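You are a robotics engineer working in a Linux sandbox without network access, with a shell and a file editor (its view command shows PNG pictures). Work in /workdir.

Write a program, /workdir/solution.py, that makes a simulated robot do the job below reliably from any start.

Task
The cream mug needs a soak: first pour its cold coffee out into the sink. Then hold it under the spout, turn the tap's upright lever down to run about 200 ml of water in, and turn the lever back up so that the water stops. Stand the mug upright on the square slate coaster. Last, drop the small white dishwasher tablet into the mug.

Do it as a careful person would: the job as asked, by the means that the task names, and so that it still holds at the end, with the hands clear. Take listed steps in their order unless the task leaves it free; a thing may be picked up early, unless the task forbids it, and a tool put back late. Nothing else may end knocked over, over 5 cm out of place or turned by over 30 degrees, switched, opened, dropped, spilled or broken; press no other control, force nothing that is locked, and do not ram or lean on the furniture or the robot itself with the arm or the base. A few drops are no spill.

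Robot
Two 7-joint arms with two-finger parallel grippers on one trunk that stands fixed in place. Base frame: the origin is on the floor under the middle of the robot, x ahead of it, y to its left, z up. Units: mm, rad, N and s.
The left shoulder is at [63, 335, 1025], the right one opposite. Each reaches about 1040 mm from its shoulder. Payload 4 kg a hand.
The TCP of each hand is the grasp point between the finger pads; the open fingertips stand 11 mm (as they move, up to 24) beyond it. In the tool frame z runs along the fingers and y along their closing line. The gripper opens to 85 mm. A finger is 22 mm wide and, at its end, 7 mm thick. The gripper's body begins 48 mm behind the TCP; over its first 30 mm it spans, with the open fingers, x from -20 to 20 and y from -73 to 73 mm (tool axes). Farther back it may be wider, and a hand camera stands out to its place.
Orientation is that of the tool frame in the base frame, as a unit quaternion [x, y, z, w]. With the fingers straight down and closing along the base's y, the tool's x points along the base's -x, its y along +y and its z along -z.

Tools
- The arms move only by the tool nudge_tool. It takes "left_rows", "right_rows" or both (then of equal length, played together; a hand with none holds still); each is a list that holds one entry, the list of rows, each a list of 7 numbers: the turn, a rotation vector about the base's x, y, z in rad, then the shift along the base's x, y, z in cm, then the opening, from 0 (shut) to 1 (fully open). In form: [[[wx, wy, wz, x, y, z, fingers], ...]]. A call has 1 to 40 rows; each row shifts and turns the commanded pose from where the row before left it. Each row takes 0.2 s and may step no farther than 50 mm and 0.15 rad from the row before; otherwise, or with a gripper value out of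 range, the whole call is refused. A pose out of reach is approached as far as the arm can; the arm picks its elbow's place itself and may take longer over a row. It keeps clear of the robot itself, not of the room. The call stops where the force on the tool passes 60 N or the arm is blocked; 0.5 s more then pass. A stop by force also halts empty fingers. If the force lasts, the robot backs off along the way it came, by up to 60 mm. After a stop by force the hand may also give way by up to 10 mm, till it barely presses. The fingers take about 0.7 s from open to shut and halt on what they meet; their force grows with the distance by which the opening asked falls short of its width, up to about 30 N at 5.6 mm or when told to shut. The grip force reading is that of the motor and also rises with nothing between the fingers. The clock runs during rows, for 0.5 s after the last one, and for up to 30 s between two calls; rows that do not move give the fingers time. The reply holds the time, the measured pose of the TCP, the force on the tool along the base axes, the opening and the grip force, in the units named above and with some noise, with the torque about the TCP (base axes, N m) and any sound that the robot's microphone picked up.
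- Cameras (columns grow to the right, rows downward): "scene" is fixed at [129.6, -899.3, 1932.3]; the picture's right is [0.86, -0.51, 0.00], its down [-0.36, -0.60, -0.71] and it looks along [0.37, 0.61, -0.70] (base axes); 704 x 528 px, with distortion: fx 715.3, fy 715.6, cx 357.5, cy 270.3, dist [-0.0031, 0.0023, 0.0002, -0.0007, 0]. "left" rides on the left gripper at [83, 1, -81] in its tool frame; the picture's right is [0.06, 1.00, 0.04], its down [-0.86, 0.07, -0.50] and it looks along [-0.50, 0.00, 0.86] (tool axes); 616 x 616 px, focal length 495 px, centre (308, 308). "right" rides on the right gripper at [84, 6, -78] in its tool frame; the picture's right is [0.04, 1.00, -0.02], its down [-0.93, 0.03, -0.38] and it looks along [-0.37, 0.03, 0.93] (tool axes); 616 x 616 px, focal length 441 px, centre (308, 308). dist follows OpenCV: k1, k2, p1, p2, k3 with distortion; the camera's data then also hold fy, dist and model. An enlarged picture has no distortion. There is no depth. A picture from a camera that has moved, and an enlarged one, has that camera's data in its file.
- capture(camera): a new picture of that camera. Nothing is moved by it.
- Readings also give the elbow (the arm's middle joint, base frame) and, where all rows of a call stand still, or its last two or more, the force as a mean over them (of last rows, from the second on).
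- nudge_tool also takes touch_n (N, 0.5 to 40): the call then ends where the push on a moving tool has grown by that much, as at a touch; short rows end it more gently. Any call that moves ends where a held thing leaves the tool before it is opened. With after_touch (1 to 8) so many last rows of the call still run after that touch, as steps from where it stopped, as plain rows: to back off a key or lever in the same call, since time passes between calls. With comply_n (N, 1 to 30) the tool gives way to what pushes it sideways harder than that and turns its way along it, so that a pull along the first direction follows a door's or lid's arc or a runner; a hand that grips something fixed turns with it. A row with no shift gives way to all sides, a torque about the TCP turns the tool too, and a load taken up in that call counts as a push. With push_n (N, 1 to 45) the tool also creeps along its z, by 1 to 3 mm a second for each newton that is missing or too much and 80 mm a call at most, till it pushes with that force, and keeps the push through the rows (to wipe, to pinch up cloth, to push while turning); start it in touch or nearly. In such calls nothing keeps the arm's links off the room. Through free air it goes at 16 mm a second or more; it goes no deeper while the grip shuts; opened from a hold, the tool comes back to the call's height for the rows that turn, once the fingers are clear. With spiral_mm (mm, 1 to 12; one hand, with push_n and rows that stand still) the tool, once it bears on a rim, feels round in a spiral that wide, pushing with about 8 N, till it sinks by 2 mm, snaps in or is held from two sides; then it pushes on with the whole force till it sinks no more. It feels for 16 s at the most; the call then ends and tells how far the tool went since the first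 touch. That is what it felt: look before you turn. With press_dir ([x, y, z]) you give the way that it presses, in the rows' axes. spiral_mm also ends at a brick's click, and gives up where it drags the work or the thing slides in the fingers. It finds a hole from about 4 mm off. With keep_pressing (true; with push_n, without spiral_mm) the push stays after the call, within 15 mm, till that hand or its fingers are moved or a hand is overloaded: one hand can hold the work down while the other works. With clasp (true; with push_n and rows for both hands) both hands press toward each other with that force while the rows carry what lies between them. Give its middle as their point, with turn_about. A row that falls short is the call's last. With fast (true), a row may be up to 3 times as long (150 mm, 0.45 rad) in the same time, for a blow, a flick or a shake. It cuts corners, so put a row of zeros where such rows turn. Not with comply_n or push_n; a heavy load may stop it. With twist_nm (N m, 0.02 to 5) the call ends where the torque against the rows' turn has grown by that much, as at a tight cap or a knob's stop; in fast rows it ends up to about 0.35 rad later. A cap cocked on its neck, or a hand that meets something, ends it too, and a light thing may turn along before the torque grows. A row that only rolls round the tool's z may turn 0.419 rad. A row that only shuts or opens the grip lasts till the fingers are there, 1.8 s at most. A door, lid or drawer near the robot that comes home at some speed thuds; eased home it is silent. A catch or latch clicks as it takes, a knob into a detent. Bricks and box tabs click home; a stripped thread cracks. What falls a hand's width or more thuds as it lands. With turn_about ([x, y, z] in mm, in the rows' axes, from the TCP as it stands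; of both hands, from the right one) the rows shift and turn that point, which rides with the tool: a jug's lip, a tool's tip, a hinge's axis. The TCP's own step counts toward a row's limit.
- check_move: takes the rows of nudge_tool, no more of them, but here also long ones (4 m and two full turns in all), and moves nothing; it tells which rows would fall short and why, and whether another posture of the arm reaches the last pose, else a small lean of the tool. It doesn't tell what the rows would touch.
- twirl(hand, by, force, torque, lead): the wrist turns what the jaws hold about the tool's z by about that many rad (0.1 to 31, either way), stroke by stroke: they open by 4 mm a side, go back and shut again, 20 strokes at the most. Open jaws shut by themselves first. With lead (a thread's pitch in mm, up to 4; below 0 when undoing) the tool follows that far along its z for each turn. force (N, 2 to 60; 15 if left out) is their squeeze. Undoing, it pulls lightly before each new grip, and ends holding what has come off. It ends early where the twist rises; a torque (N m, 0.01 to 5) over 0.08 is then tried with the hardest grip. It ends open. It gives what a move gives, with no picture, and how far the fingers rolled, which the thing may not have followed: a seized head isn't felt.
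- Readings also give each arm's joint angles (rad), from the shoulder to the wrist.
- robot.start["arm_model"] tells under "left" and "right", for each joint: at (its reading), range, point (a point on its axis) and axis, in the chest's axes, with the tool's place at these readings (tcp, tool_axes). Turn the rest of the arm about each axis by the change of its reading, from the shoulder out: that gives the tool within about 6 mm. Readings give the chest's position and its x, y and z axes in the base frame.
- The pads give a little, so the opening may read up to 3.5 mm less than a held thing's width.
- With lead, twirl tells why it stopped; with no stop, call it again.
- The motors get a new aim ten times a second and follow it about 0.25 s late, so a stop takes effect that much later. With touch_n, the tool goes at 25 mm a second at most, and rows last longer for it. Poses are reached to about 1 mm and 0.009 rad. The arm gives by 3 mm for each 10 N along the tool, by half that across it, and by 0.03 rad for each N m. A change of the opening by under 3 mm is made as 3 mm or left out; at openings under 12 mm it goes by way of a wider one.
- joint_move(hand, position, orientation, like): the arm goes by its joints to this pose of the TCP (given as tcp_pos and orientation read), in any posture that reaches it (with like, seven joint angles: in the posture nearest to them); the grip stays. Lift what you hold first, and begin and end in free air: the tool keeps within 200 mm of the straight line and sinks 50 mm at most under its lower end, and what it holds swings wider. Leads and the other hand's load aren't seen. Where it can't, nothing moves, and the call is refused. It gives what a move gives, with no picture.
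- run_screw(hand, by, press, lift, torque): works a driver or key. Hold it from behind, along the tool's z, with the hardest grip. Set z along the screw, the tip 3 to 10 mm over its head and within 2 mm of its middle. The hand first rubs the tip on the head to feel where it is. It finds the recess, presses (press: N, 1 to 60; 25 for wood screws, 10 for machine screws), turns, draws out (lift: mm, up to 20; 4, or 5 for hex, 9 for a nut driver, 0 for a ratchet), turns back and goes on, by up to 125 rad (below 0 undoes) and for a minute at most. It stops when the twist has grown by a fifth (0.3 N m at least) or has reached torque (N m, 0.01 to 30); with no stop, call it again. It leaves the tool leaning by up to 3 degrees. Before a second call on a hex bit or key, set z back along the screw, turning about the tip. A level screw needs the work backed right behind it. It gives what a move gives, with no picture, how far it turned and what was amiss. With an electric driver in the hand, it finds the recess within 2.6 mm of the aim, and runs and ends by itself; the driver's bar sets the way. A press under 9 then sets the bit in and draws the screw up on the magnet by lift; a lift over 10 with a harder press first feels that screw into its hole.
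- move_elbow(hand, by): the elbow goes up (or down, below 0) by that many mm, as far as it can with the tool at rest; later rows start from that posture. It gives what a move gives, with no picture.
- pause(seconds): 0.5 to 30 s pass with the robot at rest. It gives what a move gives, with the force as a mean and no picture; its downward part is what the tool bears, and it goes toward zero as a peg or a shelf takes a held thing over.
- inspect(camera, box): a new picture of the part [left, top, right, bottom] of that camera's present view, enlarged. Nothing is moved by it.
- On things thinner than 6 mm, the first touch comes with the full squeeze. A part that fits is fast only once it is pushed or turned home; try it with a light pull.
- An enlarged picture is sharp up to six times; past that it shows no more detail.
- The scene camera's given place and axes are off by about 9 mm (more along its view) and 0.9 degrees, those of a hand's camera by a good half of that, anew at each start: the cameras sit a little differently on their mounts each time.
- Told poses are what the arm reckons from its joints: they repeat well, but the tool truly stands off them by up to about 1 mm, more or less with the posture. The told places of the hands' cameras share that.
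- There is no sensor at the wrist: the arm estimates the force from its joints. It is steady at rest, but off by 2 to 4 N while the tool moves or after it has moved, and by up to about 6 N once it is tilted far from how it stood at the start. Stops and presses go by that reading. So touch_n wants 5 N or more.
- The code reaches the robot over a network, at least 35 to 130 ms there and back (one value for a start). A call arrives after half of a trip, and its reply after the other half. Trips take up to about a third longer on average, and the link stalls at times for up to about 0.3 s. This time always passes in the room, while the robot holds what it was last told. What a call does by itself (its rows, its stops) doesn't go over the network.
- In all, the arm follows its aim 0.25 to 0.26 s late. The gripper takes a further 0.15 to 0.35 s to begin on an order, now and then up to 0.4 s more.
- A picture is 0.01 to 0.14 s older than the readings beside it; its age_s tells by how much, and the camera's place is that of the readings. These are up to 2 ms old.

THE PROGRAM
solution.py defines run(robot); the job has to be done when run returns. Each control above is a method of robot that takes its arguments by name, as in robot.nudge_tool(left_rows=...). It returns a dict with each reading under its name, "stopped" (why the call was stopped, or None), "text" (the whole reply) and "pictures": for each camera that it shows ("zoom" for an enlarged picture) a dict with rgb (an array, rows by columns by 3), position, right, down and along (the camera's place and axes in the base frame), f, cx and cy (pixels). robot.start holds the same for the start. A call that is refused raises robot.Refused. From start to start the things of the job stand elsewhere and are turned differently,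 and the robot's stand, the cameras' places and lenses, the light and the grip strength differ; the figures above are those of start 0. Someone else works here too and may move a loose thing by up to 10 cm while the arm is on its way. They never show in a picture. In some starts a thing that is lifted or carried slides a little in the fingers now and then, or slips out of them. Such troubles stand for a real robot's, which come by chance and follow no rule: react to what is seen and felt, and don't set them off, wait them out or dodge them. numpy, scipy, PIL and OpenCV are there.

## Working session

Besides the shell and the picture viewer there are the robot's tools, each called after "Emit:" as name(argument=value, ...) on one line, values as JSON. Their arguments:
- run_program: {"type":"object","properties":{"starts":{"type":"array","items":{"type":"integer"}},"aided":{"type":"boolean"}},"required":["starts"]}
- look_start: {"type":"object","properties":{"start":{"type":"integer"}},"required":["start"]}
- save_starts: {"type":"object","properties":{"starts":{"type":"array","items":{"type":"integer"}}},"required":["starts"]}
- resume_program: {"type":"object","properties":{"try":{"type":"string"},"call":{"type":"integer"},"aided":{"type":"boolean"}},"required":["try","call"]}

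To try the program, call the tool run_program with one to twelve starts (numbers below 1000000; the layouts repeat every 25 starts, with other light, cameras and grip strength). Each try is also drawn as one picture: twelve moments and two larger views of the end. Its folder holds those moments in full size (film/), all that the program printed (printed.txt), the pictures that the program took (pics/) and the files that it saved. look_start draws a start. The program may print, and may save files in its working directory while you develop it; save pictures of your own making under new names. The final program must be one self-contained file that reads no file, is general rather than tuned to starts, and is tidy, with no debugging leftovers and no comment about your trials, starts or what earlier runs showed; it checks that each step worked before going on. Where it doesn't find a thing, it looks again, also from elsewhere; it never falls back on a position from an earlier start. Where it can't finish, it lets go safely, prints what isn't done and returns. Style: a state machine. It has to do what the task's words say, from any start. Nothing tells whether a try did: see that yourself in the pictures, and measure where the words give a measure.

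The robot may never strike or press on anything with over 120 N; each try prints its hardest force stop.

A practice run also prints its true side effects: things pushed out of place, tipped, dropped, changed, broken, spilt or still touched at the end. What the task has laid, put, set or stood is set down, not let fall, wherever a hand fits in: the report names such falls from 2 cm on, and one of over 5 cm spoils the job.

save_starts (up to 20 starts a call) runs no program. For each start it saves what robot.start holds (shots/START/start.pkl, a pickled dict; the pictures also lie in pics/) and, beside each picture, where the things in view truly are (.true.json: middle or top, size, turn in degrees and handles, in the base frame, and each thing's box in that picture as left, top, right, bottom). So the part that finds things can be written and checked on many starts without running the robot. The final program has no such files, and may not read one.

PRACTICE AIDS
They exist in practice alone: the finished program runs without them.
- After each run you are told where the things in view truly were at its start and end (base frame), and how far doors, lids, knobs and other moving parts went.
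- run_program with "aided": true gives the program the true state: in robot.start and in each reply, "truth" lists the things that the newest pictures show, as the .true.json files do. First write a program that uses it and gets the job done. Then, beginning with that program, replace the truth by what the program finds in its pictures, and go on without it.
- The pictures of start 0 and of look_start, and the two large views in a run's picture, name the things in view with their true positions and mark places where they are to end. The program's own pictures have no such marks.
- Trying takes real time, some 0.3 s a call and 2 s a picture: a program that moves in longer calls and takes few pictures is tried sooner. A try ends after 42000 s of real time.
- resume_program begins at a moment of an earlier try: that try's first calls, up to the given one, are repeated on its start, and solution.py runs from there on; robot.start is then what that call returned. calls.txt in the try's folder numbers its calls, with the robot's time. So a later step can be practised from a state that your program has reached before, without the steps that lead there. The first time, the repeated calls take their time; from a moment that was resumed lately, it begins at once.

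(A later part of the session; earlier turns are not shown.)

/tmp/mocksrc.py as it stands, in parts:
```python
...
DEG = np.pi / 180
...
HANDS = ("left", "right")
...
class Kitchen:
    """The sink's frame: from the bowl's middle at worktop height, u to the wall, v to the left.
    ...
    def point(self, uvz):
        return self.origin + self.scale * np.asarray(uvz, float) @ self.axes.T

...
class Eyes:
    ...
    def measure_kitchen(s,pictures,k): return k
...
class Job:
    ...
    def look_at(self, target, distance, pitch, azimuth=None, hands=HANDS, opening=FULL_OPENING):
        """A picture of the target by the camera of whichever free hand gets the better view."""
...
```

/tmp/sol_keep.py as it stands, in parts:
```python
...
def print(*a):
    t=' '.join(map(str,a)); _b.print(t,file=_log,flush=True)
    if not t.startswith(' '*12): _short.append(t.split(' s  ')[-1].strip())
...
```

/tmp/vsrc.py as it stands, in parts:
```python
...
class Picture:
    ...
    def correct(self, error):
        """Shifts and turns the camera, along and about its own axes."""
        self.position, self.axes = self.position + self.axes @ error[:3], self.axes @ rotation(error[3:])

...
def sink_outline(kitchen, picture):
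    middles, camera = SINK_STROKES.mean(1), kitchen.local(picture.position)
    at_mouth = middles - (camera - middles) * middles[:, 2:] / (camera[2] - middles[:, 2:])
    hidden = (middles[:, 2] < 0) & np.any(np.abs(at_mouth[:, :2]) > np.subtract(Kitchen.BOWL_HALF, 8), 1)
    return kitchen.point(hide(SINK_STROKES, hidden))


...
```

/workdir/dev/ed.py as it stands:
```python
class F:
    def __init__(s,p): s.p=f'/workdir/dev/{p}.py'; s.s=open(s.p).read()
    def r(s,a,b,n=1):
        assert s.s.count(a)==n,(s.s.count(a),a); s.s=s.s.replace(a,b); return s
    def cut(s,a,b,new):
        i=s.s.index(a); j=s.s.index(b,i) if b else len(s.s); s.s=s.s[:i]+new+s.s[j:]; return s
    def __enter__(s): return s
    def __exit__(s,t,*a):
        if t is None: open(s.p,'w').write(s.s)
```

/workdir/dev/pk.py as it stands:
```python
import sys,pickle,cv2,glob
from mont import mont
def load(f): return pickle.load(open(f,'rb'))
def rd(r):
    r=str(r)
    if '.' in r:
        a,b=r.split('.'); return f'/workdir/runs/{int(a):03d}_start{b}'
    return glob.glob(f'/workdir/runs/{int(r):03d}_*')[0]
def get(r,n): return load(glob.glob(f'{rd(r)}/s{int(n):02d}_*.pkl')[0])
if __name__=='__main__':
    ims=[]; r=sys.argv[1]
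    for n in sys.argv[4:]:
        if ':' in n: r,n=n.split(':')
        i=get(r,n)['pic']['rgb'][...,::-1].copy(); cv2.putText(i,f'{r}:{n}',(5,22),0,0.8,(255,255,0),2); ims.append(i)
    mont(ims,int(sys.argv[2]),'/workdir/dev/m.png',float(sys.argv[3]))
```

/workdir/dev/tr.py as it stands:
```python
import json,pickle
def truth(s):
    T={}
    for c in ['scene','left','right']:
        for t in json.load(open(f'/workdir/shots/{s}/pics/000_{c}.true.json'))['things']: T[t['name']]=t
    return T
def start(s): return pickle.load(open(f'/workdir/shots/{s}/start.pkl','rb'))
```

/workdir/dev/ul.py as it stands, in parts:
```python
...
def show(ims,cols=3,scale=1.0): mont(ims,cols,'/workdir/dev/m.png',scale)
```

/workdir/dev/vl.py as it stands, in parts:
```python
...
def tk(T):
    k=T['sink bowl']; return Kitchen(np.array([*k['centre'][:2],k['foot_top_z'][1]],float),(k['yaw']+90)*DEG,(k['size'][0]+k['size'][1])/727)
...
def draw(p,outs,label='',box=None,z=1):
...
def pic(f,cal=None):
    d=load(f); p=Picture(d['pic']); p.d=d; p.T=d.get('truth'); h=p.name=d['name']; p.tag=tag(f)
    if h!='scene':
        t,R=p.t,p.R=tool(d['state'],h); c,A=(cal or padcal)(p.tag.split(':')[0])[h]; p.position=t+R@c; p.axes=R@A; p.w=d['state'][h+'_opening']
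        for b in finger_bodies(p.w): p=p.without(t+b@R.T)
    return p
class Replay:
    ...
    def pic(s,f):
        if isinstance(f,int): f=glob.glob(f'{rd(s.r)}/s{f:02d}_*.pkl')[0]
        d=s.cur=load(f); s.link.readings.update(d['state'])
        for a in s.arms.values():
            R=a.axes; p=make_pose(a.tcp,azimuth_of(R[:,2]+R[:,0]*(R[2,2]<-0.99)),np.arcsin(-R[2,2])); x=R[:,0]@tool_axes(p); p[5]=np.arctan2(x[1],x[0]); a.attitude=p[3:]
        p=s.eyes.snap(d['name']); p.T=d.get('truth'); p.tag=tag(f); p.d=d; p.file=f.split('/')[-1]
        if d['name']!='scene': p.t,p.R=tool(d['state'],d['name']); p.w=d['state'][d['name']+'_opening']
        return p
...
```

View /workdir/dev/m.png

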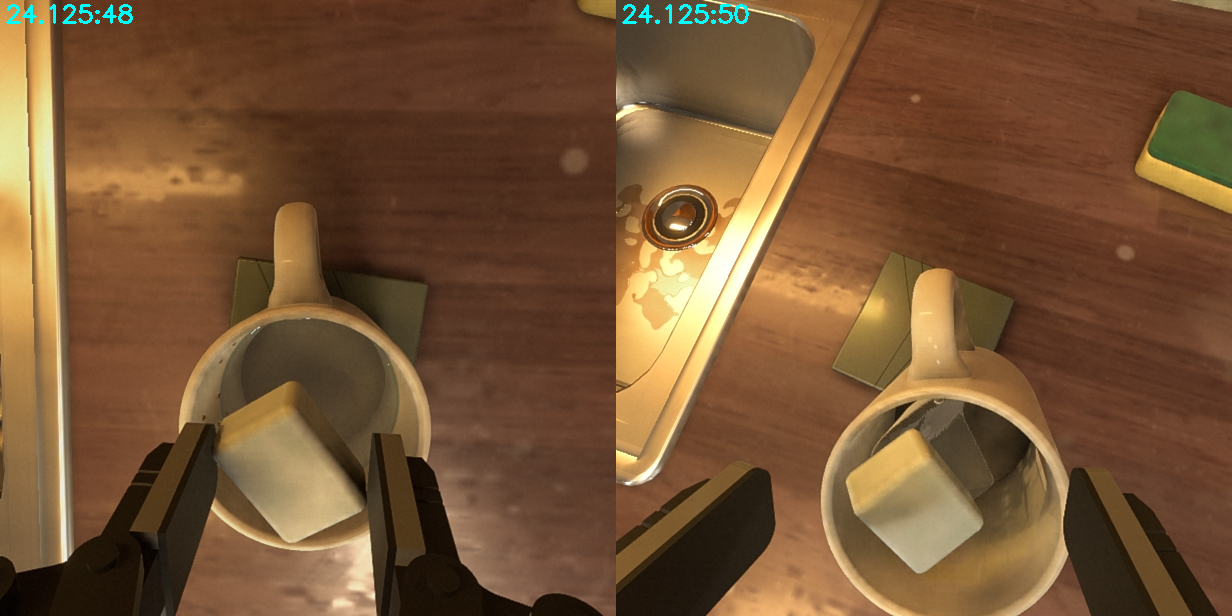

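```bash
cd /workdir/dev && python3 - <<'EOF'
from ed import F
with F('p5_job') as f:
    f.r("(-8, 4, 14, 26))","(5, 14, 26))")
    f.r('''"""(cost, pose) that have the held tablet in the mug's mouth, best first."""''','''"""(cost, pose) that have the held tablet at the mug's mouth, best first. Deeper in, the fingers could wedge."""''')
    f.r('''        upright = -2 * DEG if self.regrips else 0.0     # a lever that was gripped leaning is less well known
''','''        upright = -DEG * (2.5 if self.regrips else 1)   # the pads give, and a lever gripped leaning is less well known
''')
EOF
cut -c1-200 ../runs/024_start126/log.txt | sed -n '/PICK_MUG/,/FILL/p' | grep -v "\. snap\|coaster\|tablet"; echo; cut -c1-200 ../runs/024_start127/log.txt | grep -B8 -A3 "mug slid" | grep -v "\. snap"; grep -h "inside" ../runs/02[34]*/log.txt | awk '{s=$0; sub(/.*inside [0-9.]+ [0-9.]+ \[/,"",s); gsub(/[][]/," ",s); split(s,a," "); if (a[3]<-4|| a[5]>5 || a[5]<-5) print}'
```

```text
  66.6 s  PICK_MUG
            to the mug: left #0/12 at [-172. -154.  190.] az -60 pitch 30 err 1.4 q [-0.1  0.7 -0.9  1.6 -0.   0.1  0.6]
               . mug True [(30, 0.87, array([ -97., -276.,    0.])), (-17, 0.21, array([-132., -243.,   -0.]))]
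               . mug True [(28, 0.85, array([ -95., -277.,   -2.])), (-14, 0.22, array([ -99., -241.,   -0.]))]
               . inside 0.87 0.92 [-1.8 -0.5 -2.2] [ 0.2 -0.2] 69 1.06
               . inside 0.85 0.9 [-0.1  0.1  0.2] [0.  0.1] 70 1.04
               . inside 0.86 0.91 [-0.4 -0.  -0.1] [ 0.1 -0.1] 69 1.07
  98.0 s  CARRY_MUG
               . inside 0.86 0.9 [ 0.1  0.  -0.5] [0. 0.] 69 1.06
  98.0 s  POUR
            over the bowl: left #0/40 at [ -9. -40.  65.] az -41 pitch 30 err 0.7 q [-0.1  0.9 -0.7  1.5  0.  -0.1  0.6]
               . inside 0.79 0.9 [  5.   -0.2 -17.2] [-0.4  0.2] 67 0.97
 106.3 s  SET_DOWN
            to stand the mug down: left #0/25 at [-126. -331.  150.] az -40 pitch 30 err 1.0 q [ 1.   0.8  0.3  1.2 -0.3  0.1  0. ]
               . inside 0.8 0.89 [-0.5  0.5 -5.8] [-0.1 -1.1] 76 0.88
               . mug True [(29, 0.85, array([-128., -328.,   -1.])), (-19, 0.18, array([-107., -348.,   -0.]))]
 129.9 s  PICK_MUG
            to the mug: left #0/12 at [-219. -220.  191.] az -50 pitch 30 err 1.3 q [ 0.2  0.6 -0.9  1.6  1.8  0.3 -1.4]
               . mug True [(31, 0.87, array([-130., -326.,   -0.])), (-22, 0.13, array([-162., -298.,    0.]))]
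               . mug True [(29, 0.86, array([-128., -327.,   -2.])), (-20, 0.17, array([-123., -349.,   -0.]))]
               . inside 0.88 0.91 [-1.7 -0.4 -2.4] [ 0.2 -0.3] 69 0.97
               . inside 0.87 0.9 [-0.  -0.1 -0. ] [-0.1  0. ] 70 1.02
               . inside 0.87 0.9 [-0.1  0.  -0.1] [ 0.2 -0. ] 69 1.0
 170.2 s  CARRY_MUG
               . inside 0.87 0.91 [ 0.2  0.  -0.5] [ 0. -0.] 70 1.02
 170.2 s  POUR
            over the bowl: left #0/40 at [-10. -40.  66.] az -56 pitch 29 err 1.0 q [-0.1  1.  -0.7  1.4 -1.   0.3  1.8]
               . inside 0.85 0.91 [ 0.2 -0.4  0.6] [0.1 0.3] 69 0.98
               . inside 0.86 0.65 [-0.2  0.3  0. ] [-0.1  0. ] 3 0.08
 202.0 s  CARRY_MUG
               . inside 0.87 0.66 [ 0.1  0.1 -0.3] [-0. -0.] 3 0.09
 202.0 s  FILL
 317.2 s  PICK_MUG
            to the mug: right #0/12 at [-216. -242.  159.] az -10 pitch 20 err 0.8 q [-2.  -0.4 -2.5  2.3 -0.9 -0.7  0.3]
               . mug True [(33, 0.91, array([ -72., -261.,   -2.])), (-17, 0.22, array([ -49., -247.,    0.]))]
               . mug True [(20, 0.72, array([ -72., -263.,   -3.])), (-14, 0.25, array([ -41., -259.,   -0.]))]
               . inside 0.9 0.8 [-4.9 -0.3 -7.9] [ 0.4 -0.9] 192 0.2
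               . inside 0.9 0.81 [-0.2  0.2 -0.1] [ 0.1 -0. ] 192 0.2
               . inside 0.91 0.81 [ 0.1 -0.1  0.5] [-0.1 -0.1] 192 0.22
 364.0 s  CARRY_MUG
               . inside 0.91 0.81 [ 0.1  0.1 -0.3] [0.1 0. ] 192 0.21
 364.0 s  SET_DOWN
            to stand the mug down: right #0/25 at [ 166. -330.  134.] az -0 pitch 18 err 1.3 q [-0.   0.9 -0.2  1.3 -0.5 -0.3  0.6]
               . inside 0.93 0.83 [ 2.2 -0.  -1.1] [-0.7  0.4] 193 0.2
            !! 394.2 nudge_tool stopped in row 7 (right hand): the force on the tool changed by as much as was asked; the commanded pose now lies on the row's line, as far along as the tool got
 397.8 s  CHECK_MUG
            to a viewpoint: right #0/20 at [ 101. -324.  169.] az 3 pitch 50 err 1.1 q [ 0.2  0.8  0.5  0.9 -0.5  0.8  0.2]
               . mug True [(28, 0.91, array([ 170., -325.,    7.])), (-16, 0.18, array([ 139., -293.,    6.]))]
            to a viewpoint: right #0/20 at [-202. -396.  347.] az 16 pitch 40 err 1.1 q [ 0.1 -0.   0.3  1.7 -0.6  0.8  0.8]
            to a viewpoint: right #0/20 at [-295. -330.  344.] az 3 pitch 50 err 0.5 q [ 0.1 -0.2 -0.   1.7  0.   0.9 -0.1]
            to a viewpoint: right #0/20 at [-238. -444.  346.] az -31 pitch 40 err 1.3 q [-0.1 -0.1 -0.2  1.7  0.7  0.9 -1. ]
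               . inside 0.93 0.78 [ 0.2 -0.1  1.8] [-0. -0.] 194 0.26
 416.2 s  PICK_TABLET
 431.7 s  RECOVER
 439.6 s  CHECK_MUG
            to a viewpoint: right #0/20 at [ 100. -323.  169.] az 3 pitch 50 err 1.7 q [-0.   0.8 -0.3  0.9  0.3  0.8 -0.2]
               . mug True [(28, 0.9, array([ 171., -325.,    9.])), (-15, 0.23, array([ 184., -352.,    6.]))]
               . inside 0.93 0.78 [ 0.4 -0.1  3.5] [ 0. -0.] 195 0.26
 445.6 s  PICK_TABLET
 451.6 s  PICK_TABLET
 465.1 s  DROP_TABLET
            over the mug: right #0/10 at [ 156. -325.  157.] az 3 pitch 45 err 0.5 q [-0.   0.9 -0.3  0.7  0.3  0.7 -0.1]
               . mug True [(21, 0.81, array([ 163., -322.,    7.])), (-20, 0.21, array([ 183., -293.,    6.]))]
 485.9 s  CHECK_MUG
            to a viewpoint: right #0/20 at [  99. -321.  171.] az 3 pitch 50 err 0.9 q [-0.   0.8 -0.3  0.9  0.3  0.8 -0.1]
               . mug True [(28, 0.91, array([ 170., -323.,    9.])), (-12, 0.16, array([ 135., -338.,    6.]))]
               . inside 0.93 0.79 [ 0.4 -0.1  3.4] [ 0. -0.] 213 0.22
The job is done.
               . kitchen [773.6  26.1 897. ] 0.37014265929190354 0.9450540393112986

               . mug True [(33, 0.9, array([ -64., -270.,    1.])), (-15, 0.25, array([ -66., -248.,   -0.]))]
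               . mug True [(30, 0.86, array([ -64., -269.,    1.])), (-10, 0.26, array([ -96., -244.,   -1.]))]
               . inside 0.92 0.82 [-0.7 -0.1  1.2] [-0.1 -0.7] 208 0.18
               . inside 0.92 0.78 [  1.7   0.1 -13.3] [-0.2 -0.5] 209 0.19
          the mug slid in the fingers
            !! 248.1 nudge_tool stopped in row 6 (right hand): the force on the tool changed by as much as was asked; the commanded pose now lies on the row's line, as far along as the tool got
 251.1 s  PICK_MUG
            to the mug: right #0/12 at [-199. -224.  155.] az -18 pitch 20 err 1.0 q [ 0.2  0.4 -0.8  2.1  1.7  1.4 -2.3]
               . inside 0.85 0.8 [-1.  -0.1 -8.1] [0.  1.4] 4 0.09
               . inside 0.91 0.77 [10.8  0.1 -9.1] [-0.3  6.6] 189 0.36
               . inside 0.87 0.94 [  0.2  -0.  -10.2] [-0.3 -1.6] 74 0.98
               . inside 0.87 0.74 [-0.3  1.3 -1.8] [-1.1  9.4] 7 0.03
               . inside 0.86 0.58 [ 0.2 -0.2 -4.5] [1.2 1.3] 74 0.07
               . inside 0.88 0.71 [ 0.2 -0.  -5. ] [-0. -0.] 179 0.24
               . inside 0.79 0.9 [  5.   -0.2 -17.2] [-0.4  0.2] 67 0.97
               . inside 0.8 0.89 [-0.5  0.5 -5.8] [-0.1 -1.1] 76 0.88
               . inside 0.9 0.8 [-4.9 -0.3 -7.9] [ 0.4 -0.9] 192 0.2
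               . inside 0.92 0.78 [  1.7   0.1 -13.3] [-0.2 -0.5] 209 0.19
```

```bash
cd /workdir && for s in runs/02[34]_*; do echo $s; grep "\. kitchen" $s/log.txt | tr -s ' ' | cut -c1-220; done; sed -n '/^class Mount/,/^def peaks/p;/^class Eyes/,/^def search_grid/p' dev/p3_vision.py; sed -n '/^def fit(/,/^def path_strokes/p' dev/p3_vision.py
```

```text
runs/023_start105
 . kitchen [0.81, 0.83, 0.85, 0.85, 0.86, 0.82, 0.88, 0.82] [11.3 4.6 2. -0. 0. -5.3 -1.2 6.6 -0. -0. 0. 0.4 3.9 15.3 0. -0. 0. ]
 . kitchen [571.7 483.5 915. ] 39.93829361481471 1.0200157475960139
runs/023_start113
 . kitchen [0.78, 0.82, 0.81, 0.83, 0.8, 0.87, 0.87, 0.86] [ 4.5 -4.5 8.5 -0. 0. -4.9 1.5 -1.1 -0. -0. 0. -2.2 4.2 4.6 0. 0. 0. ]
 . kitchen [759.6 -80.2 914.8] -4.846627644294789 1.0066113486792658
runs/023_start116
 . kitchen [0.84, 0.85, 0.83, 0.83, 0.85, 0.89, 0.86, 0.87] [ -2. -4.7 -11.5 0. 0. -0. -3.4 -7.1 0. -0. 0. -3.3 3.3 -6.4 0. -0. 0. ]
 . kitchen [618.5 435. 896.4] 41.38106965932614 1.0070697672798026
runs/023_start121
 . kitchen [0.78, 0.81, 0.76, 0.78, 0.72, 0.86, 0.78, 0.82] [ -0.5 -17.6 -2.7 -0. -0. -3.8 1.2 -6.6 0. -0. -0. 6.7 2.2 2.8 -0. 0. 0. ]
 . kitchen [745.5 46.1 883.9] 4.481182866814958 0.9662326843983251
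runs/023_start122
 . kitchen [0.84, 0.84, 0.82, 0.83, 0.86, 0.88, 0.84, 0.87] [ 0.1 -17. 0.8 -0. -0. -0.1 0.7 -1.3 0. -0. 0. 1.3 5.3 -2.4 0. 0. -0. ]
 . kitchen [740.6 25.7 887.7] 0.5457788438684457 0.966091452591031
runs/023_start123
 . kitchen [0.82, 0.83, 0.82, 0.86, 0.83, 0.85, 0.85, 0.88] [14.6 -4.4 -1.6 0. -0. -1.5 -2.3 -3.1 0. 0. 0. 10.3 1.8 3.7 -0. 0. 0. ]
 . kitchen [282.5 797.6 900.5] 52.119236498554095 0.9845041090051925
runs/023_start124
 . kitchen [0.79, 0.81, 0.84, 0.84, 0.83, 0.83, 0.87, 0.87] [12.2 25.6 9.5 -0. 0. -0. -5. -1.4 -0. -0. -0. -1.1 0.7 -1.9 0. 0. 0. ]
 . kitchen [613. 455.1 922. ] 43.19121749208366 1.0316585922511723
runs/024_start115
 . kitchen [0.74, 0.73, 0.8, 0.82, 0.81, 0.75, 0.86, 0.82] [ -3.5 -24.5 -0.5 -0. -0. 2.9 0.3 3.2 -0. 0. -0. -2.5 0.6 4.6 0. 0. 0. ]
 . kitchen [766.9 94.2 916.7] 5.517809927708416 1.0005644735283812
runs/024_start122
 . kitchen [0.84, 0.84, 0.82, 0.83, 0.85, 0.88, 0.85, 0.86] [ 0.5 -16.8 -0. -0. -0. 0. 0.7 -1.4 0. -0. 0. 0.7 5.7 -2. 0. 0. -0. ]
 . kitchen [740.9 25.9 886.8] 0.6194708030863388 0.9674618449310398
runs/024_start125
 . kitchen [0.77, 0.82, 0.82, 0.82, 0.83, 0.85, 0.88, 0.86] [ -0.1 -18.2 1. -0. -0. 9.6 2.4 5.2 -0. -0. 0. 4.3 4. -3.1 0. -0. -0. ]
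 . kitchen [754.3 3.9 891.4] 0.6590906862537373 0.9780256589842371
runs/024_start126
 . kitchen [0.72, 0.75, 0.8, 0.83, 0.81, 0.8, 0.87, 0.87] [-27.4 7.7 8.2 0. -0. 2.7 -1.9 0.1 -0. 0. -0. -0.4 3.9 2.8 0. 0. 0. ]
 . kitchen [773.6 26.1 897. ] 0.37014265929190354 0.9450540393112986
runs/024_start127
 . kitchen [0.76, 0.77, 0.83, 0.83, 0.81, 0.77, 0.88, 0.82] [-15.6 -6.1 10.8 -0. 0. -3.2 3.9 6.8 -0. 0. -0. -3.1 0.6 3.7 0. -0. -0. ]
 . kitchen [751.5 37.7 933.6] -1.6499566338175329 1.0196369570045423
runs/024_start128
 . kitchen [0.76, 0.79, 0.81, 0.84, 0.82, 0.82, 0.87, 0.85] [ 4.1 16.6 6.6 -0. 0. -2.2 -0.2 -2.7 0. 0. 0. -4.9 6.7 8.7 0. 0. -0. ]
 . kitchen [759.5 128.7 906.9] 6.491374081923051 1.0047243438686548
class Mount:
    """A hand camera's place and axes in the tool frame."""
    position: np.ndarray
    axes: np.ndarray


def fingertip(opening):
    """How far the fingertips stand beyond the TCP."""
    return np.sqrt(57.2 ** 2 - (opening / 2 - 5.6) ** 2) - 32.7


def pad_outline(opening):
    """The edges of the two finger pads, in the tool frame."""
    edges = (((-11, 0.2, -35), (-11, 0.2, -4), 10), ((-7, 0.2, 0), (7, 0.2, 0), 5),
             ((11, 1.6, -36), (11, 1.6, -4), 10), ((11, 6.7, -36), (11, 6.7, -4), 10),
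             ((11, 1.6, -37.5), (11, 6.7, -37.5), 4), ((10.3, 1.6, -2.3), (10.3, 6.7, -2.3), 4))
    pad = np.concatenate([path_strokes(np.array([a, b]), parts) for a, b, parts in edges])
    pad += (0, opening / 2, fingertip(opening))
    return np.concatenate([pad, pad * (1, -1, 1)])


def finger_bodies(opening):
    """Sets of points in the tool frame that enclose the parts of the fingers."""
    half, tip = opening / 2, fingertip(opening)
    pad = [(x, half + y, tip + z) for x in (-12, 12) for y in (-0.8, 8) for z in (1, -39)]
    link = [(x, half + y, tip + z) for x in (-8, 8) for y, z in ((2, -7), (14, -7), (24, -50), (-1, -50))]
    knuckle = [(x, *place) for x in (-20, 20) for place in (
        (half - 1, tip - 42), (half + 10, tip - 38), (half + 30, tip - 50), (72, -90), (4, -90))]
    return [np.array(part) * (1, side, 1) for part in (pad, link, knuckle) for side in (1, -1)]


# The sink

def rounded_strokes(front, back, half_width, radius, height):
    """Strokes round a level rectangle with rounded corners."""
    u, v = np.array([back - radius, front + radius]), half_width - radius
    arcs = [np.array([*middle, height]) + radius * heading((quarter + np.linspace(0, 1, 4)) * np.pi / 2)
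            for quarter, middle in enumerate(((u[0], v), (u[1], v), (u[1], -v), (u[0], -v)))]
    sides = [path_strokes(np.array([arcs[i - 1][-1], arcs[i][0]]), 14) for i in range(4)]
    return np.concatenate([*map(path_strokes, arcs), *sides])


SINK_RIM, SINK_MOUTH = (-224.8, 282.5, 205.1, 17.0, 4.3), (-187.8, 187.8, 171.9, 45.7, 2.6)
SINK_STROKES = np.concatenate([rounded_strokes(*SINK_RIM), rounded_strokes(*SINK_MOUTH),
                               rounded_strokes(-168.5, 168.5, 151.3, 34.7, -164.2),
                               44.8 * ring_strokes(16) + (29.6, 0, -167.3)])


def sink_outline(kitchen, picture):
    middles, camera = SINK_STROKES.mean(1), kitchen.local(picture.position)
    at_mouth = middles - (camera - middles) * middles[:, 2:] / (camera[2] - middles[:, 2:])
    hidden = (middles[:, 2] < 0) & np.any(np.abs(at_mouth[:, :2]) > np.subtract(Kitchen.BOWL_HALF, 8), 1)
    return kitchen.point(hide(SINK_STROKES, hidden))


def peaks(scores, count, size):
class Eyes:
    """Takes the pictures. It masks the robot in them and corrects for how each camera sits off its told pose."""
    HAND_SPREAD = (4.5, 4.5, 4.5, 0.005, 0.005, 0.005)

    def __init__(self, link, arms):
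        self.link, self.arms = link, arms
        self.errors = {camera: np.zeros(6) for camera in (*HANDS, "scene")}
        self.mounts = {}
        for hand, arm in arms.items():
            picture = Picture(link.call("capture", camera=hand)["pictures"][hand])
            self.mounts[hand] = Mount((picture.position - arm.tcp) @ arm.axes, arm.axes.T @ picture.axes)

    def snap(self, camera):
        picture = Picture(self.link.call("capture", camera=camera)["pictures"][camera], camera)
        picture.correct(self.errors[camera])
        disc, bodies = heading(np.arange(12) * np.pi / 6) @ picture.axes.T, []
        for hand, arm in self.arms.items():
            if hand == picture.camera:
                picture.pads = arm.tcp + pad_outline(arm.opening) @ arm.axes.T
            else:
                bodies += [ball[:3] + (ball[3] + 8) * disc for ball in arm.present_balls()]
            bodies += [arm.tcp + body @ arm.axes.T for body in finger_bodies(arm.opening)]
            if len(arm.load.balls):
                bodies.append(np.vstack([ball[:3] + ball[3] * disc for ball in placed(arm.pose, arm.load.balls)]))
        return picture.without(bodies)

    @staticmethod
    def as_seen(outline, picture, error):
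        """Where the outline seems to be for a camera with this error."""
        local = ((outline - picture.position) @ picture.axes - error[:3]) @ rotation(error[3:])
        return picture.position + local @ picture.axes.T

    def pad_error(self, pictures):
        """A hand camera's error as far as the sight of its own finger pads tells it."""
        shifts = combinations(np.arange(-13, 13.1, 1), np.arange(-14, 14.1, 1), np.arange(-15, 16, 2.5)).T
        scores = sum(plainness(p.match(p.pads - (shifts @ p.axes.T)[:, None, None], 3)) for p in pictures)
        shift = shifts[np.argmax(scores - 0.0003 * norm(shifts) ** 2)]
        return fit(pictures, lambda error, p: self.as_seen(p.pads, p, error), np.zeros(6), self.HAND_SPREAD,
                   start=np.append(shift, np.zeros(3)))

    def measure_kitchen(self, pictures, guess):
        """Fits the sink and both hand cameras' errors to these pictures; None if they don't show the sink."""
        bare = [picture.without([], picture.whole) for picture in pictures]
        errors = {hand: self.pad_error([p for p in bare if p.camera == hand]) for hand in HANDS}

        def kitchen_at(values):
            return Kitchen(guess.origin + values[:3], guess.yaw + values[3], guess.scale + values[4])

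        def outline(values, picture):
            strokes = picture.pads if picture in bare else sink_outline(kitchen_at(values), picture)
            return self.as_seen(strokes, picture, np.reshape(values[5:], (2, 6))[HANDS.index(picture.camera)])

        tries = combinations(*[np.arange(-56, 57, 8)] * 2, np.arange(-36, 37, 12), (-DEG, DEG), (-0.02, 0, 0.02)).T
        tries[:, 4] += tries[:, 2] / Kitchen.HEIGHT
        outlines = np.array([kitchen_at(values).point(SINK_STROKES[:136:2]) for values in tries])
        scores = sum(plainness(p.match(self.as_seen(outlines, p, errors[p.camera]), 4)) for p in pictures)
        values = fit(pictures + bare, outline, np.zeros(17), (40, 40, 40, 0.05, 0.05, *self.HAND_SPREAD * 2),
                     (8, 5, 3, 2.5, 2, 2), np.concatenate([tries[np.argmax(scores)], *errors.values()]))
        note('kitchen', [round(float(plainness(p.match(outline(values, p), 2), 0.3)), 2) for p in pictures + bare], values) #DBG
        if np.median([plainness(p.match(outline(values, p), 2), 0.3) for p in pictures]) < 0.5:
            return None
        for hand, error in zip(HANDS, values[5:].reshape(2, 6)):
            self.errors[hand] += error
        return kitchen_at(values)

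    def align_scene(self, picture, seen, kitchen):
        """Finds the scene camera's error from the kitchen as its picture had it and as it truly is."""
        shift = (kitchen.point(seen.local(picture.position)) - picture.position) @ picture.axes
        error = fit([picture], lambda values, p: self.as_seen(sink_outline(kitchen, p), p, values), np.zeros(6),
                    2 * np.array(self.HAND_SPREAD), (5, 4, 3, 2, 2),
                    np.append(shift, (kitchen.yaw - seen.yaw) * picture.axes[2]))
        self.errors["scene"] += error
        picture.correct(error)


# Loose things

def search_grid(kitchen, near, cell, level=0.0):
def fit(pictures, outline, guess, spread, reaches=(6, 4, 2.5, 2), start=None):
    """The values that lay outline(values, picture) on the edges; the spread is how far each may be off its guess."""
    guess, spread = np.array(guess, float), np.array(spread, float)
    change = 0 * guess if start is None else (start - guess) / spread
    for reach in reaches:
        found = [picture.nearest_edges(outline(guess + spread * change, picture), reach) for picture in pictures]
        edges, normals, trust = map(np.concatenate, zip(*found))

        def misses(step):
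            middles = [picture.strokes(outline(guess + spread * (change + step), picture))[0] for picture in pictures]
            return ((np.concatenate(middles) - edges) * normals).sum(1)

        miss = misses(0)
        slopes = np.column_stack([(misses(step) - miss) / 0.01 for step in 0.01 * np.eye(len(guess))])
        usable = np.isfinite(slopes).all(1)
        miss, slopes, trust, step = miss[usable], slopes[usable], trust[usable], 0 * change
        for tolerance in np.geomspace(reach, 0.3 * reach, 6):
            weighted = slopes.T * trust / (1 + ((miss + slopes @ step) / tolerance) ** 2) ** 2
            step = -np.linalg.solve(weighted @ slopes + 2 * np.eye(len(guess)), weighted @ miss + 2 * change)
        change += step
    return guess + spread * change


def path_strokes(corners, parts=1):
```

```bash
cd /workdir && for s in 024_start126 024_start125 024_start122 024_start127; do grep "viewpoint" runs/$s/log.txt | head -4 | cut -c1-150; done; cat dev/ul.py | cut -c1-240; ls dev/*.py | tr '\n' ' '; python3 -c "
import sys; sys.path.insert(0,'dev')
from tr import truth
for n in (1,0,22,2): k=truth(n)['sink bowl']; print(n,k['centre'],k['size'],k['foot_top_z'],k['yaw'],(k['size'][0]+k['size'][1])/727)"
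```

```text
            to a viewpoint: left #0/10 at [-201.  185.  371.] az -37 pitch 30 err 1.2 q [-0.3  0.1 -0.2  1.6 -0.9  0.8  1.2]
            to a viewpoint: left #0/10 at [-266.   55.  370.] az -7 pitch 30 err 1.1 q [-0.4  0.  -1.2  1.7  0.9  0.7 -1.1]
            to a viewpoint: right #0/10 at [-222. -172.  364.] az 41 pitch 30 err 0.8 q [-0.2  0.  -0.2  1.7 -0.9  0.7  1.2]
            to a viewpoint: right #0/10 at [-278.  -34.  365.] az 11 pitch 30 err 0.7 q [-1.1 -0.3 -1.6  1.6  0.2  0.6 -0.6]
            to a viewpoint: left #0/10 at [-220.  153.  384.] az -40 pitch 40 err 1.2 q [-0.3 -0.  -0.3  1.6 -0.6  1.   0.8]
            to a viewpoint: left #0/10 at [-266.   16.  384.] az -10 pitch 40 err 1.4 q [-0.1  0.1 -1.2  1.4  0.9  1.1 -1.1]
            to a viewpoint: right #0/10 at [-234. -236.  331.] az 40 pitch 30 err 1.1 q [-0.2 -0.1  0.   1.9 -1.1  0.9  1.5]
            to a viewpoint: right #0/10 at [-257.  -70.  384.] az 10 pitch 40 err 0.4 q [-1.  -0.1 -1.6  1.5  0.3  0.9 -0.6]
            to a viewpoint: left #0/10 at [-252.  164.  352.] az -39 pitch 30 err 0.5 q [-0.1 -0.2  0.   2.  -1.   0.8  1.3]
            to a viewpoint: left #0/10 at [-234.    1.  399.] az -9 pitch 40 err 0.7 q [-1.2 -0.3 -1.6  1.4 -0.   0.9 -0.4]
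            to a viewpoint: right #0/10 at [-220. -221.  348.] az 42 pitch 30 err 1.4 q [-0.2 -0.1 -0.1  1.8 -1.1  0.9  1.4]
            to a viewpoint: right #0/10 at [-235.  -63.  396.] az 12 pitch 40 err 0.9 q [-0.1  0.1 -1.1  1.4  0.8  1.  -0.9]
            to a viewpoint: left #0/10 at [-239.  156.  345.] az -35 pitch 30 err 1.4 q [-0.2 -0.1 -0.   1.8 -0.9  0.9  1.2]
            to a viewpoint: left #0/10 at [-282.   11.  344.] az -5 pitch 30 err 1.6 q [-0.9 -0.6 -1.1  1.7 -0.4  0.7 -0.1]
            to a viewpoint: right #0/10 at [-222. -157.  353.] az 29 pitch 30 err 0.7 q [-0.2 -0.1 -0.5  1.7 -0.4  0.5  0.4]
            to a viewpoint: right #0/10 at [-254.  -91.  353.] az 14 pitch 30 err 0.8 q [-0.8 -0.3 -1.3  1.6  0.1  0.6 -0.4]
"""lab for unaided debug runs"""
from vl import *
_R={}
def U(r,n=None):
    f=r if n is None else glob.glob(f'{rd(r)}/s{int(n):02d}_*.pkl')[0]
    r=f.split('/')[-2].replace('_start','.').lstrip('0')
    if r not in _R: _R[r]=Replay(r)
    R=_R[r]; d=load(f); R.eyes.errors=d['errors']
    for h,a in R.arms.items(): a.load=Load(d['loads'][h],0)
    p=R.pic(f); j=d['job']; p.arms=R.arms; p.tag=r+':'+p.file.split('_')[0][1:]
    p.k=j['kitchen'] and Kitchen(**j['kitchen']); p.mug=j['mug'] and Mug(**j['mug']); p.coaster=j['coaster'] and Block(**j['coaster']); p.tablet=j['tablet'] and Block(**j['tablet'])
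    if d['hold'] and d['name']!='scene': p.held=(p.mug.scale,p.t+p.R@d['hold'][0],p.R@d['hold'][1],p.R[:,1])
    return p
def ufiles(pat,runs='0[1-9][0-9]_*'):
    return [f for f in sorted(glob.glob(f'/workdir/runs/{runs}/s[0-9]*{pat}.pkl')) if int(f.split('/')[-2][:3])>=14]
def show(ims,cols=3,scale=1.0): mont(ims,cols,'/workdir/dev/m.png',scale)
dev/a1.py dev/a2.py dev/a3.py dev/a4.py dev/a5.py dev/a6.py dev/d1.py dev/d2.py dev/e1.py dev/e2.py dev/e3.py dev/e4.py dev/e5.py dev/e6.py dev/e7.py dev/ed.py dev/grid.py dev/kin0.py dev/mc.py dev/mem.py dev/mock.py dev/mont.py dev/p1_base.py dev/p2_arm.py dev/p3_stub.py dev/p3_vision.py dev/p4_plan.py dev/p5_job.py dev/p6_stub.py dev/p7_debug.py dev/p8_vdebug.py dev/pk.py dev/rs.py dev/sh.py dev/sw.py dev/t1.py dev/t10.py dev/t2.py dev/t3.py dev/t4.py dev/t5.py dev/t6.py dev/t7.py dev/t8.py dev/t9.py dev/tr.py dev/ul.py dev/v1.py dev/v2.py dev/v3.py dev/v4.py dev/v5.py dev/v6.py dev/vl.py dev/xlib.py 1 [783.0, 24.0, 737.0] [336.0, 370.0, 307.0] [584.0, 890.0] -91.0 0.9711141678129298
0 [758.0, 3.0, 735.0] [340.0, 374.0, 310.0] [580.0, 890.0] -89.0 0.9821182943603851
22 [745.0, 26.0, 733.0] [336.0, 370.0, 307.0] [580.0, 887.0] -89.0 0.9711141678129298
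2 [752.0, 38.0, 774.0] [352.0, 388.0, 321.0] [613.0, 934.0] -92.0 1.0178817056396148
```

```bash
cd /workdir/dev && cut -c1-240 vl.py; cut -c1-240 p8_vdebug.py | head -26; sed -n '/^def find_sink/,/^class Eyes/p' p3_vision.py
```

```text
"""offline vision lab"""
import glob,pickle,os,sys
src=''.join(open(f'/workdir/dev/{p}.py').read() for p in ['p1_base','p2_arm','p3_vision','p4_plan'])
open('/tmp/vsrc.py','w').write(src); exec(compile(src,'/tmp/vsrc.py','exec'))
from pk import load,rd,get
NOTES=[]
def note(*a): NOTES.append(a)
from mont import mont
from tr import truth,start
np.set_printoptions(precision=1,suppress=True,linewidth=200)
RUNS=['9.0']+[f'13.{s}' for s in (1,3,4,5,7,8,9,12,13,20)]
def tool(st,h): return np.array(st[h+'_tcp_pos'],float),Rotation.from_quat(st[h+'_orientation']).as_matrix()
def tk(T):
    k=T['sink bowl']; return Kitchen(np.array([*k['centre'][:2],k['foot_top_z'][1]],float),(k['yaw']+90)*DEG,(k['size'][0]+k['size'][1])/727)
def tmug(T):
    m=T['mug']; a=m['yaw']*DEG; c=np.array(m['centre'])-heading(a)*(m['size'][0]-m['size'][1])/2
    return Mug(np.array([c[0],c[1],m['centre'][2]-m['size'][2]/2]),a,m['size'][2]/95)
def tblock(T,n):
    m=T.get(n); return m and Block(np.array([*m['centre'][:2],m['centre'][2]+m['size'][2]/2]),m['yaw']*DEG,np.array(m['size']))
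def files(pat,runs=None):
    return [f for r in (runs or RUNS) for f in sorted(glob.glob(f'{rd(r)}/s[0-9]*{pat}.pkl'))]
def tag(f): return f.split('/')[-2].replace('_start','.').lstrip('0')+':'+f.split('/')[-1][1:3]
def draw(p,outs,label='',box=None,z=1):
    im=p.rgb[...,::-1].copy(); im[p.free==0]=(im[p.free==0]*0.8+[50,0,0]).astype(np.uint8); o=np.zeros(2)
    if box is not None:
        c,h=box; o=np.round(np.array(c)-h); im=cv2.warpAffine(im,np.float32([[1,0,-o[0]],[0,1,-o[1]]]),(2*int(h),2*int(h)))
        if z>20: z=z/im.shape[0]
    im=cv2.resize(im,None,fx=z,fy=z,interpolation=cv2.INTER_CUBIC)
    for out,col in zip(outs,[(0,255,0),(255,0,255),(255,255,0),(0,0,255)]):
        for a,b in (p.project(out)-o+0.5)*z-0.5:
            if np.isfinite([a,b]).all() and np.abs([a,b]).max()<1e4: cv2.line(im,tuple((a*16).astype(int)),tuple((b*16).astype(int)),col,1,cv2.LINE_AA,4)
    cv2.putText(im,label,(4,16),0,0.55,(255,255,0),1,cv2.LINE_AA); return im
def padcal(r):
    fn=f'/tmp/cal_{r}.pkl'
    if os.path.exists(fn): return load(fn)
    C={}
    def out(v,p): return p.t+(pad_outline(p.w)@rotation(v[3:]).T+v[:3])@p.R.T
    for n in (1,3):
        ps=[]
        for k in (0,1):
            d=get(r,n+k); p=Picture(d['pic']); h=d['name']; p.t,p.R=tool(d['state'],h); p.w=d['state'][h+'_opening']; ps.append(p)
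        g=combinations(np.arange(-10,11,1.5),np.arange(-9,10,1.),np.arange(-12,13,1.5)).T
        sc=sum(plainness(p.match(p.t+(pad_outline(p.w)+g[:,None,None])@p.R.T,3)) for p in ps); v=g[np.argmax(sc-0.0003*(g**2).sum(1))]
        for _ in (0,1): v=fit(ps,out,[*v[:3],0,0,0],[5,5,5,.01,.01,.01])
        Q=rotation(v[3:]); C[h]=(((p.position-p.t)@p.R-v[:3])@Q,Q.T@p.R.T@p.axes)
    pickle.dump(C,open(fn,'wb')); return C
def pic(f,cal=None):
    d=load(f); p=Picture(d['pic']); p.d=d; p.T=d.get('truth'); h=p.name=d['name']; p.tag=tag(f)
    if h!='scene':
        t,R=p.t,p.R=tool(d['state'],h); c,A=(cal or padcal)(p.tag.split(':')[0])[h]; p.position=t+R@c; p.axes=R@A; p.w=d['state'][h+'_opening']
        for b in finger_bodies(p.w): p=p.without(t+b@R.T)
    return p
class Replay:
    class Refused(Exception): pass
    def __init__(s,r):
        s.start=load(rd(r)+'/start.pkl'); s.cur=None; s.link=Link(s); s.arms={h:Arm(s.link,h) for h in HANDS}; s.eyes=Eyes(s.link,s.arms); s.r=r
    def capture(s,camera): return s.start if s.cur is None else {'pictures':{camera:s.cur['pic']}}
    def pic(s,f):
        if isinstance(f,int): f=glob.glob(f'{rd(s.r)}/s{f:02d}_*.pkl')[0]
        d=s.cur=load(f); s.link.readings.update(d['state'])
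        for a in s.arms.values():
            R=a.axes; p=make_pose(a.tcp,azimuth_of(R[:,2]+R[:,0]*(R[2,2]<-0.99)),np.arcsin(-R[2,2])); x=R[:,0]@tool_axes(p); p[5]=np.arctan2(x[1],x[0]); a.attitude=p[3:]
        p=s.eyes.snap(d['name']); p.T=d.get('truth'); p.tag=tag(f); p.d=d; p.file=f.split('/')[-1]
        if d['name']!='scene': p.t,p.R=tool(d['state'],d['name']); p.w=d['state'][d['name']+'_opening']
        return p
def surveyed(r):
    R=Replay(r); R.eyes.errors,k=load(f'/tmp/sv_{r}.pkl'); R.k=Kitchen(*k); return R

import pickle, inspect as _inspect, builtins as _b
_log=open('log.txt','w')
def note(*a): _b.print('               .',*a,file=_log,flush=True)
_short=[]
def print(*a):
    t=' '.join(map(str,a)); _b.print(t,file=_log,flush=True)
    if not t.startswith(' '*12): _short.append(t.split(' s  ')[-1].strip())
_sn=Eyes.snap; _n=[0]
def _snap(s,name):
    p=_sn(s,name); tag=[f.function for f in _inspect.stack()[1:8] if f.function[0] not in '<_']
    tag='-'.join(tag[:tag.index('run')][::-1]) if 'run' in tag else 'x'; _n[0]+=1
    note('snap',_n[0],name,tag); J=_J[0]
    def plain(x): return x and dict(vars(x))
    pickle.dump({'name':name,'pic':s.link.readings['pictures'][name],'state':{k:v for k,v in s.link.readings.items() if k not in('pictures','arm_model','text')},
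       'errors':s.errors,'job':{k:plain(getattr(J,k)) for k in ('kitchen','mug','coaster','tablet')},'clutter':J.clutter,'hold':J.hold and (J.hold.rim,J.hold.axis),
       'loads':{h:a.load.balls for h,a in s.arms.items()}},open(f's{_n[0]:02d}_{name}_{tag}.pkl','wb'))
    return p
Eyes.snap=_snap
_J=[]
def run(robot):
    pickle.dump(dict(robot.start),open('start.pkl','wb')); _J.append(Job(robot)); J=_J[0]
    try: J.run()
    finally:
        _b.print(f'{J.link.clock:.0f}s', '; '.join(_short)[-1100:])
        if J.kitchen: note('kitchen',J.kitchen.origin,J.kitchen.yaw/DEG,J.kitchen.scale)
def find_sink(picture):
    """The kitchen as well as one picture tells it, or None. It takes the worktop's height to go with its scale."""
    def kitchen_at(values):
        return Kitchen(np.array([*values[:2], Kitchen.HEIGHT * values[3]]), *values[2:4])

    cell, yaws, scales = 6.0, np.arange(-80, 81, 2.5) * DEG, (0.94, 0.97, 1.0, 1.03, 1.06)
    grid = np.stack(np.meshgrid(np.arange(200, 1400, cell), np.arange(-800, 800, cell), Kitchen.HEIGHT, indexing="ij"), -1)
    scores = np.zeros((len(yaws), len(scales)) + grid.shape[:2], np.float32)
    for yaw, score in zip(yaws, scores):
        # Mean edges along lines of either direction, summed over the sides of the rim and the bowl.
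        lines = [ndimage.uniform_filter1d(np.nan_to_num(picture.match(
            (grid + np.outer((-3, 3), np.eye(3)[axis])) @ rotation(UP * yaw).T, 2), nan=0.2), 50, axis) for axis in (0, 1)]
        for (i, scale), (front, back, half, _, _) in itertools.product(enumerate(scales), (SINK_RIM, SINK_MOUTH)):
            size = scale * (picture.position[2] - Kitchen.HEIGHT) / (picture.position[2] - Kitchen.HEIGHT * scale)
            for axis, offset in ((0, front), (0, back), (1, half), (1, -half)):
                score[i] += np.roll(lines[1 - axis], -round(offset * size / cell), axis)
    found = []
    for i, j, u, v in peaks(scores, 6, (7, 5, 7, 7)):
        middle = picture.cast(picture.project(rotation(UP * yaws[i]) @ grid[u, v, 0]), Kitchen.HEIGHT * scales[j])
        kitchen = kitchen_at(fit([picture], lambda values, _: sink_outline(kitchen_at(values), picture),
                                 (*middle[:2], yaws[i], scales[j]), (20, 20, 0.05, 0.03), (6, 4, 3)))
        found.append((plainness(picture.match(sink_outline(kitchen, picture), 2), 0.7), kitchen))
    score, kitchen = max(found, key=lambda pair: pair[0])
    return kitchen if score > 0.47 else None


class Eyes:
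```

```bash
cd /workdir/dev && cat > k1.py <<'EOF'
from ul import *
import ul
def survey(r,ret=False):
    R=Replay(r); fs=sorted(glob.glob(f'{rd(r)}/s*survey-look_at.pkl'))[-4:]
    rough=Kitchen(**load(fs[0])['job']['kitchen']); ps=[R.pic(f) for f in fs]
    k=R.eyes.measure_kitchen(ps,rough); T=tk(truth(int(r.split('.')[1])%25))
    print(r,'err',((k.origin-T.origin)@T.axes),f'yaw {(k.yaw-T.yaw)/DEG:.1f} scale {100*(k.scale-T.scale):.1f}%  true top-909s {T.top-909*T.scale:.0f} lever',(k.point(Kitchen.LEVER_GRIP)-T.point(Kitchen.LEVER_GRIP))@T.axes,'mrad',*[1000*R.eyes.errors[h][3:] for h in HANDS],flush=True)
    if ret: return R,ps,k,T
if __name__=='__main__':
    runs={}
    for d in sorted(glob.glob('/workdir/runs/0[12]*')):
        n,s=d.split('/')[-1].split('_start')
        if int(n)>=14 and len(glob.glob(d+'/s*survey-look_at.pkl'))>=4: runs[s]=f'{int(n)}.{s}'
    for r in list(runs.values())[int(sys.argv[1])::2]: survey(r)
EOF
export OMP_NUM_THREADS=1; (python3 k1.py 0 > /tmp/a.txt & python3 k1.py 1 > /tmp/b.txt; wait); cat /tmp/a.txt /tmp/b.txt | sort -n
cat > k2.py <<'EOF'
from k1 import *
R,ps,k,T=survey('24.126',True)
for p in ps: p.correct(R.eyes.errors[p.camera])
show([draw(p,[sink_outline(k,p)],p.tag) for p in ps],2)
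EOF
python3 k2.py
```

```text
14.0 err [-3.   0.9  2.3] yaw -0.4 scale -0.5%  true top-909s -3 lever [-4.6 -0.4  1.6] mrad [-7.3  3.4  0.6] [-5.2 -5.6  3.9]
14.13 err [-1.9  2.1  0.2] yaw 0.1 scale 0.0%  true top-909s 9 lever [-1.8  2.5  0.2] mrad [-7.3 11.9 -6.2] [ 3.8 -4.7 -2.2]
14.5 err [-1.5  0.1 -1.5] yaw 0.1 scale 0.0%  true top-909s -6 lever [-1.4  0.5 -1.4] mrad [  1.   -2.8 -12.5] [-1.1  2.7  1.9]
15.102 err [-1.3 -0.7 -0. ] yaw 0.3 scale 0.1%  true top-909s 9 lever [-0.6  0.6  0.1] mrad [-4.9  5.1 -1.5] [ 1.9 -6.  -2.6]
15.103 err [ 0.2  0.6 -2.2] yaw 0.4 scale 0.5%  true top-909s 1 lever [ 1.7  1.8 -1.5] mrad [1.9 1.1 1.3] [ -4.7 -10.7   1.5]
15.104 err [-0.4  0.9 -1.6] yaw 0.4 scale 0.4%  true top-909s -6 lever [ 1.   2.3 -1. ] mrad [-4.1  0.3  9.1] [-10.3   3.7   3.9]
15.106 err [-2.7  2.9 -2.3] yaw -0.3 scale -1.0%  true top-909s -7 lever [-5.3  2.5 -3.8] mrad [-0.6  4.2 -1.9] [ 2.6 -8.   4. ]
15.107 err [-1.1  0.6 -3. ] yaw 0.5 scale 0.5%  true top-909s -6 lever [ 0.6  2.3 -2.2] mrad [-6.  -5.1 -8.7] [ 1.1 -2.   0.4]
15.114 err [-0.9 -0.1 -1.3] yaw -0.5 scale 0.4%  true top-909s 2 lever [-0.7 -2.5 -0.8] mrad [-0.5 -2.5  2.6] [-2.5 -4.3  4.8]
20.101 err [-1.7 -0.8 -1.6] yaw 0.5 scale 0.2%  true top-909s 7 lever [-0.6  0.9 -1.2] mrad [-1.8 -0.5 -9.2] [-2.8  5.   8.1]
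20.108 err [-1.6 -0.1  2.2] yaw -0.5 scale -0.3%  true top-909s -0 lever [-2.8 -1.8  1.8] mrad [-7.4 -6.   3.7] [-7.4  0.2 -2.3]
20.109 err [ 0.7  0.6 -3.9] yaw -0.0 scale 0.6%  true top-909s -3 lever [ 2.1  0.2 -3. ] mrad [-0.7 -0.3  8.3] [ -3.4 -10.1  -2.9]
20.110 err [-2.3 -1.1  1.3] yaw 0.9 scale -0.5%  true top-909s -4 lever [-2.6  2.8  0.6] mrad [-2.5  1.5  6.4] [-5.5 -4.7 -3.6]
20.111 err [-1.3  0.2 -1.8] yaw 0.0 scale 0.3%  true top-909s -7 lever [-0.6  0.2 -1.4] mrad [2.4 6.  6.4] [ 1.5  2.6 -4.7]
20.112 err [-1.9  0.8 -1.7] yaw -0.3 scale 0.2%  true top-909s -1 lever [-1.7 -0.4 -1.4] mrad [  1.2   5.6 -11.1] [ 3.3  2.9 -1.7]
22.117 err [-1.5 -0.4 -0.3] yaw 0.5 scale 0.1%  true top-909s -2 lever [-0.7  1.4 -0.1] mrad [-5.6 -7.7  4.2] [-5.5  1.6  3.6]
22.118 err [-1.6  2.3 -1. ] yaw 0.6 scale -0.1%  true top-909s -2 lever [-1.1  5.1 -1.2] mrad [ 0.7  0.8 -2.7] [-3.7  7.5 -0.1]
22.119 err [-1.7  0.7 -0.3] yaw -0.1 scale 0.0%  true top-909s 5 lever [-1.8  0.2 -0.2] mrad [-8.6 -2.4 -1.2] [-1.1  5.3  9.9]
22.120 err [-0.6 -0.3 -1.7] yaw 0.5 scale 0.4%  true top-909s 1 lever [ 0.9  1.5 -1.1] mrad [-2.6 -4.5  4.1] [ 0.1 -3.3 -6.3]
23.105 err [-1.2 -1.  -3. ] yaw -0.1 scale 0.4%  true top-909s -6 lever [-0.5 -1.5 -2.5] mrad [-1.1 -0.6  1.6] [ 8.2 -0.   3.3]
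23.113 err [-0.5  0.8 -3.2] yaw 0.2 scale 0.7%  true top-909s 9 lever [ 1.3  1.  -2.2] mrad [-3.  -2.9  1.3] [0.7 4.3 0.3]
23.116 err [-1.1 -0.4 -3.6] yaw 0.4 scale 0.7%  true top-909s -9 lever [ 1.   0.7 -2.5] mrad [  9.8 -16.4   0.7] [ 4.4 -2.4  9.2]
23.121 err [-4.5  0.5  0.9] yaw -0.5 scale -0.5%  true top-909s 0 lever [-6.2 -1.2  0.2] mrad [ 4.7 -1.1 -1.9] [-7.   2.4  7. ]
23.123 err [-1.2  1.  -1.5] yaw 0.1 scale 0.2%  true top-909s 9 lever [-0.5  1.3 -1.2] mrad [0.5 2.8 7.4] [-2.   4.2  1. ]
23.124 err [ 1.5  0.1 -7. ] yaw 0.2 scale 1.2%  true top-909s 2 lever [ 4.6  0.1 -5.2] mrad [-2.7 -6.5 -2.7] [0.1 2.7 3. ]
24.115 err [-1.2 -0.6 -0.3] yaw -0.5 scale 0.1%  true top-909s 8 lever [-1.6 -2.6 -0.3] mrad [-2.4  0.5 -9. ] [5.4 2.3 1.7]
24.122 err [-4.1 -0.1 -0.2] yaw -0.4 scale -0.4%  true top-909s 4 lever [-5.4 -1.3 -0.7] mrad [ 2.7 -6.3  5.8] [10.9  6.3 -8.5]
24.125 err [-3.7  1.   1.4] yaw -0.3 scale -0.4%  true top-909s -3 lever [-5.  -0.1  0.8] mrad [-1.6 -0.9  1.5] [ 3.7 -0.1 -0.1]
24.126 err [-9.4  1.9  7. ] yaw 1.4 scale -2.6%  true top-909s 7 lever [-14.1   8.9   3.2] mrad [-0.7  1.8 -3.1] [5.1 2.5 5.7]
24.127 err [-0.5 -0.4 -0.4] yaw 0.4 scale 0.2%  true top-909s 9 lever [ 0.3  1.  -0.2] mrad [-2.7  6.1 -5.8] [ 7.  -7.3 -3.1]
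24.128 err [-1.5 -0.1 -3.1] yaw 0.5 scale 0.5%  true top-909s 1 lever [ 0.2  1.6 -2.5] mrad [8.5 1.5 0.9] [ 2.8  2.4 -0. ]
24.126 err [-9.4  1.9  7. ] yaw 1.4 scale -2.6%  true top-909s 7 lever [-14.1   8.9   3.2] mrad [-0.7  1.8 -3.1] [5.1 2.5 5.7]
```

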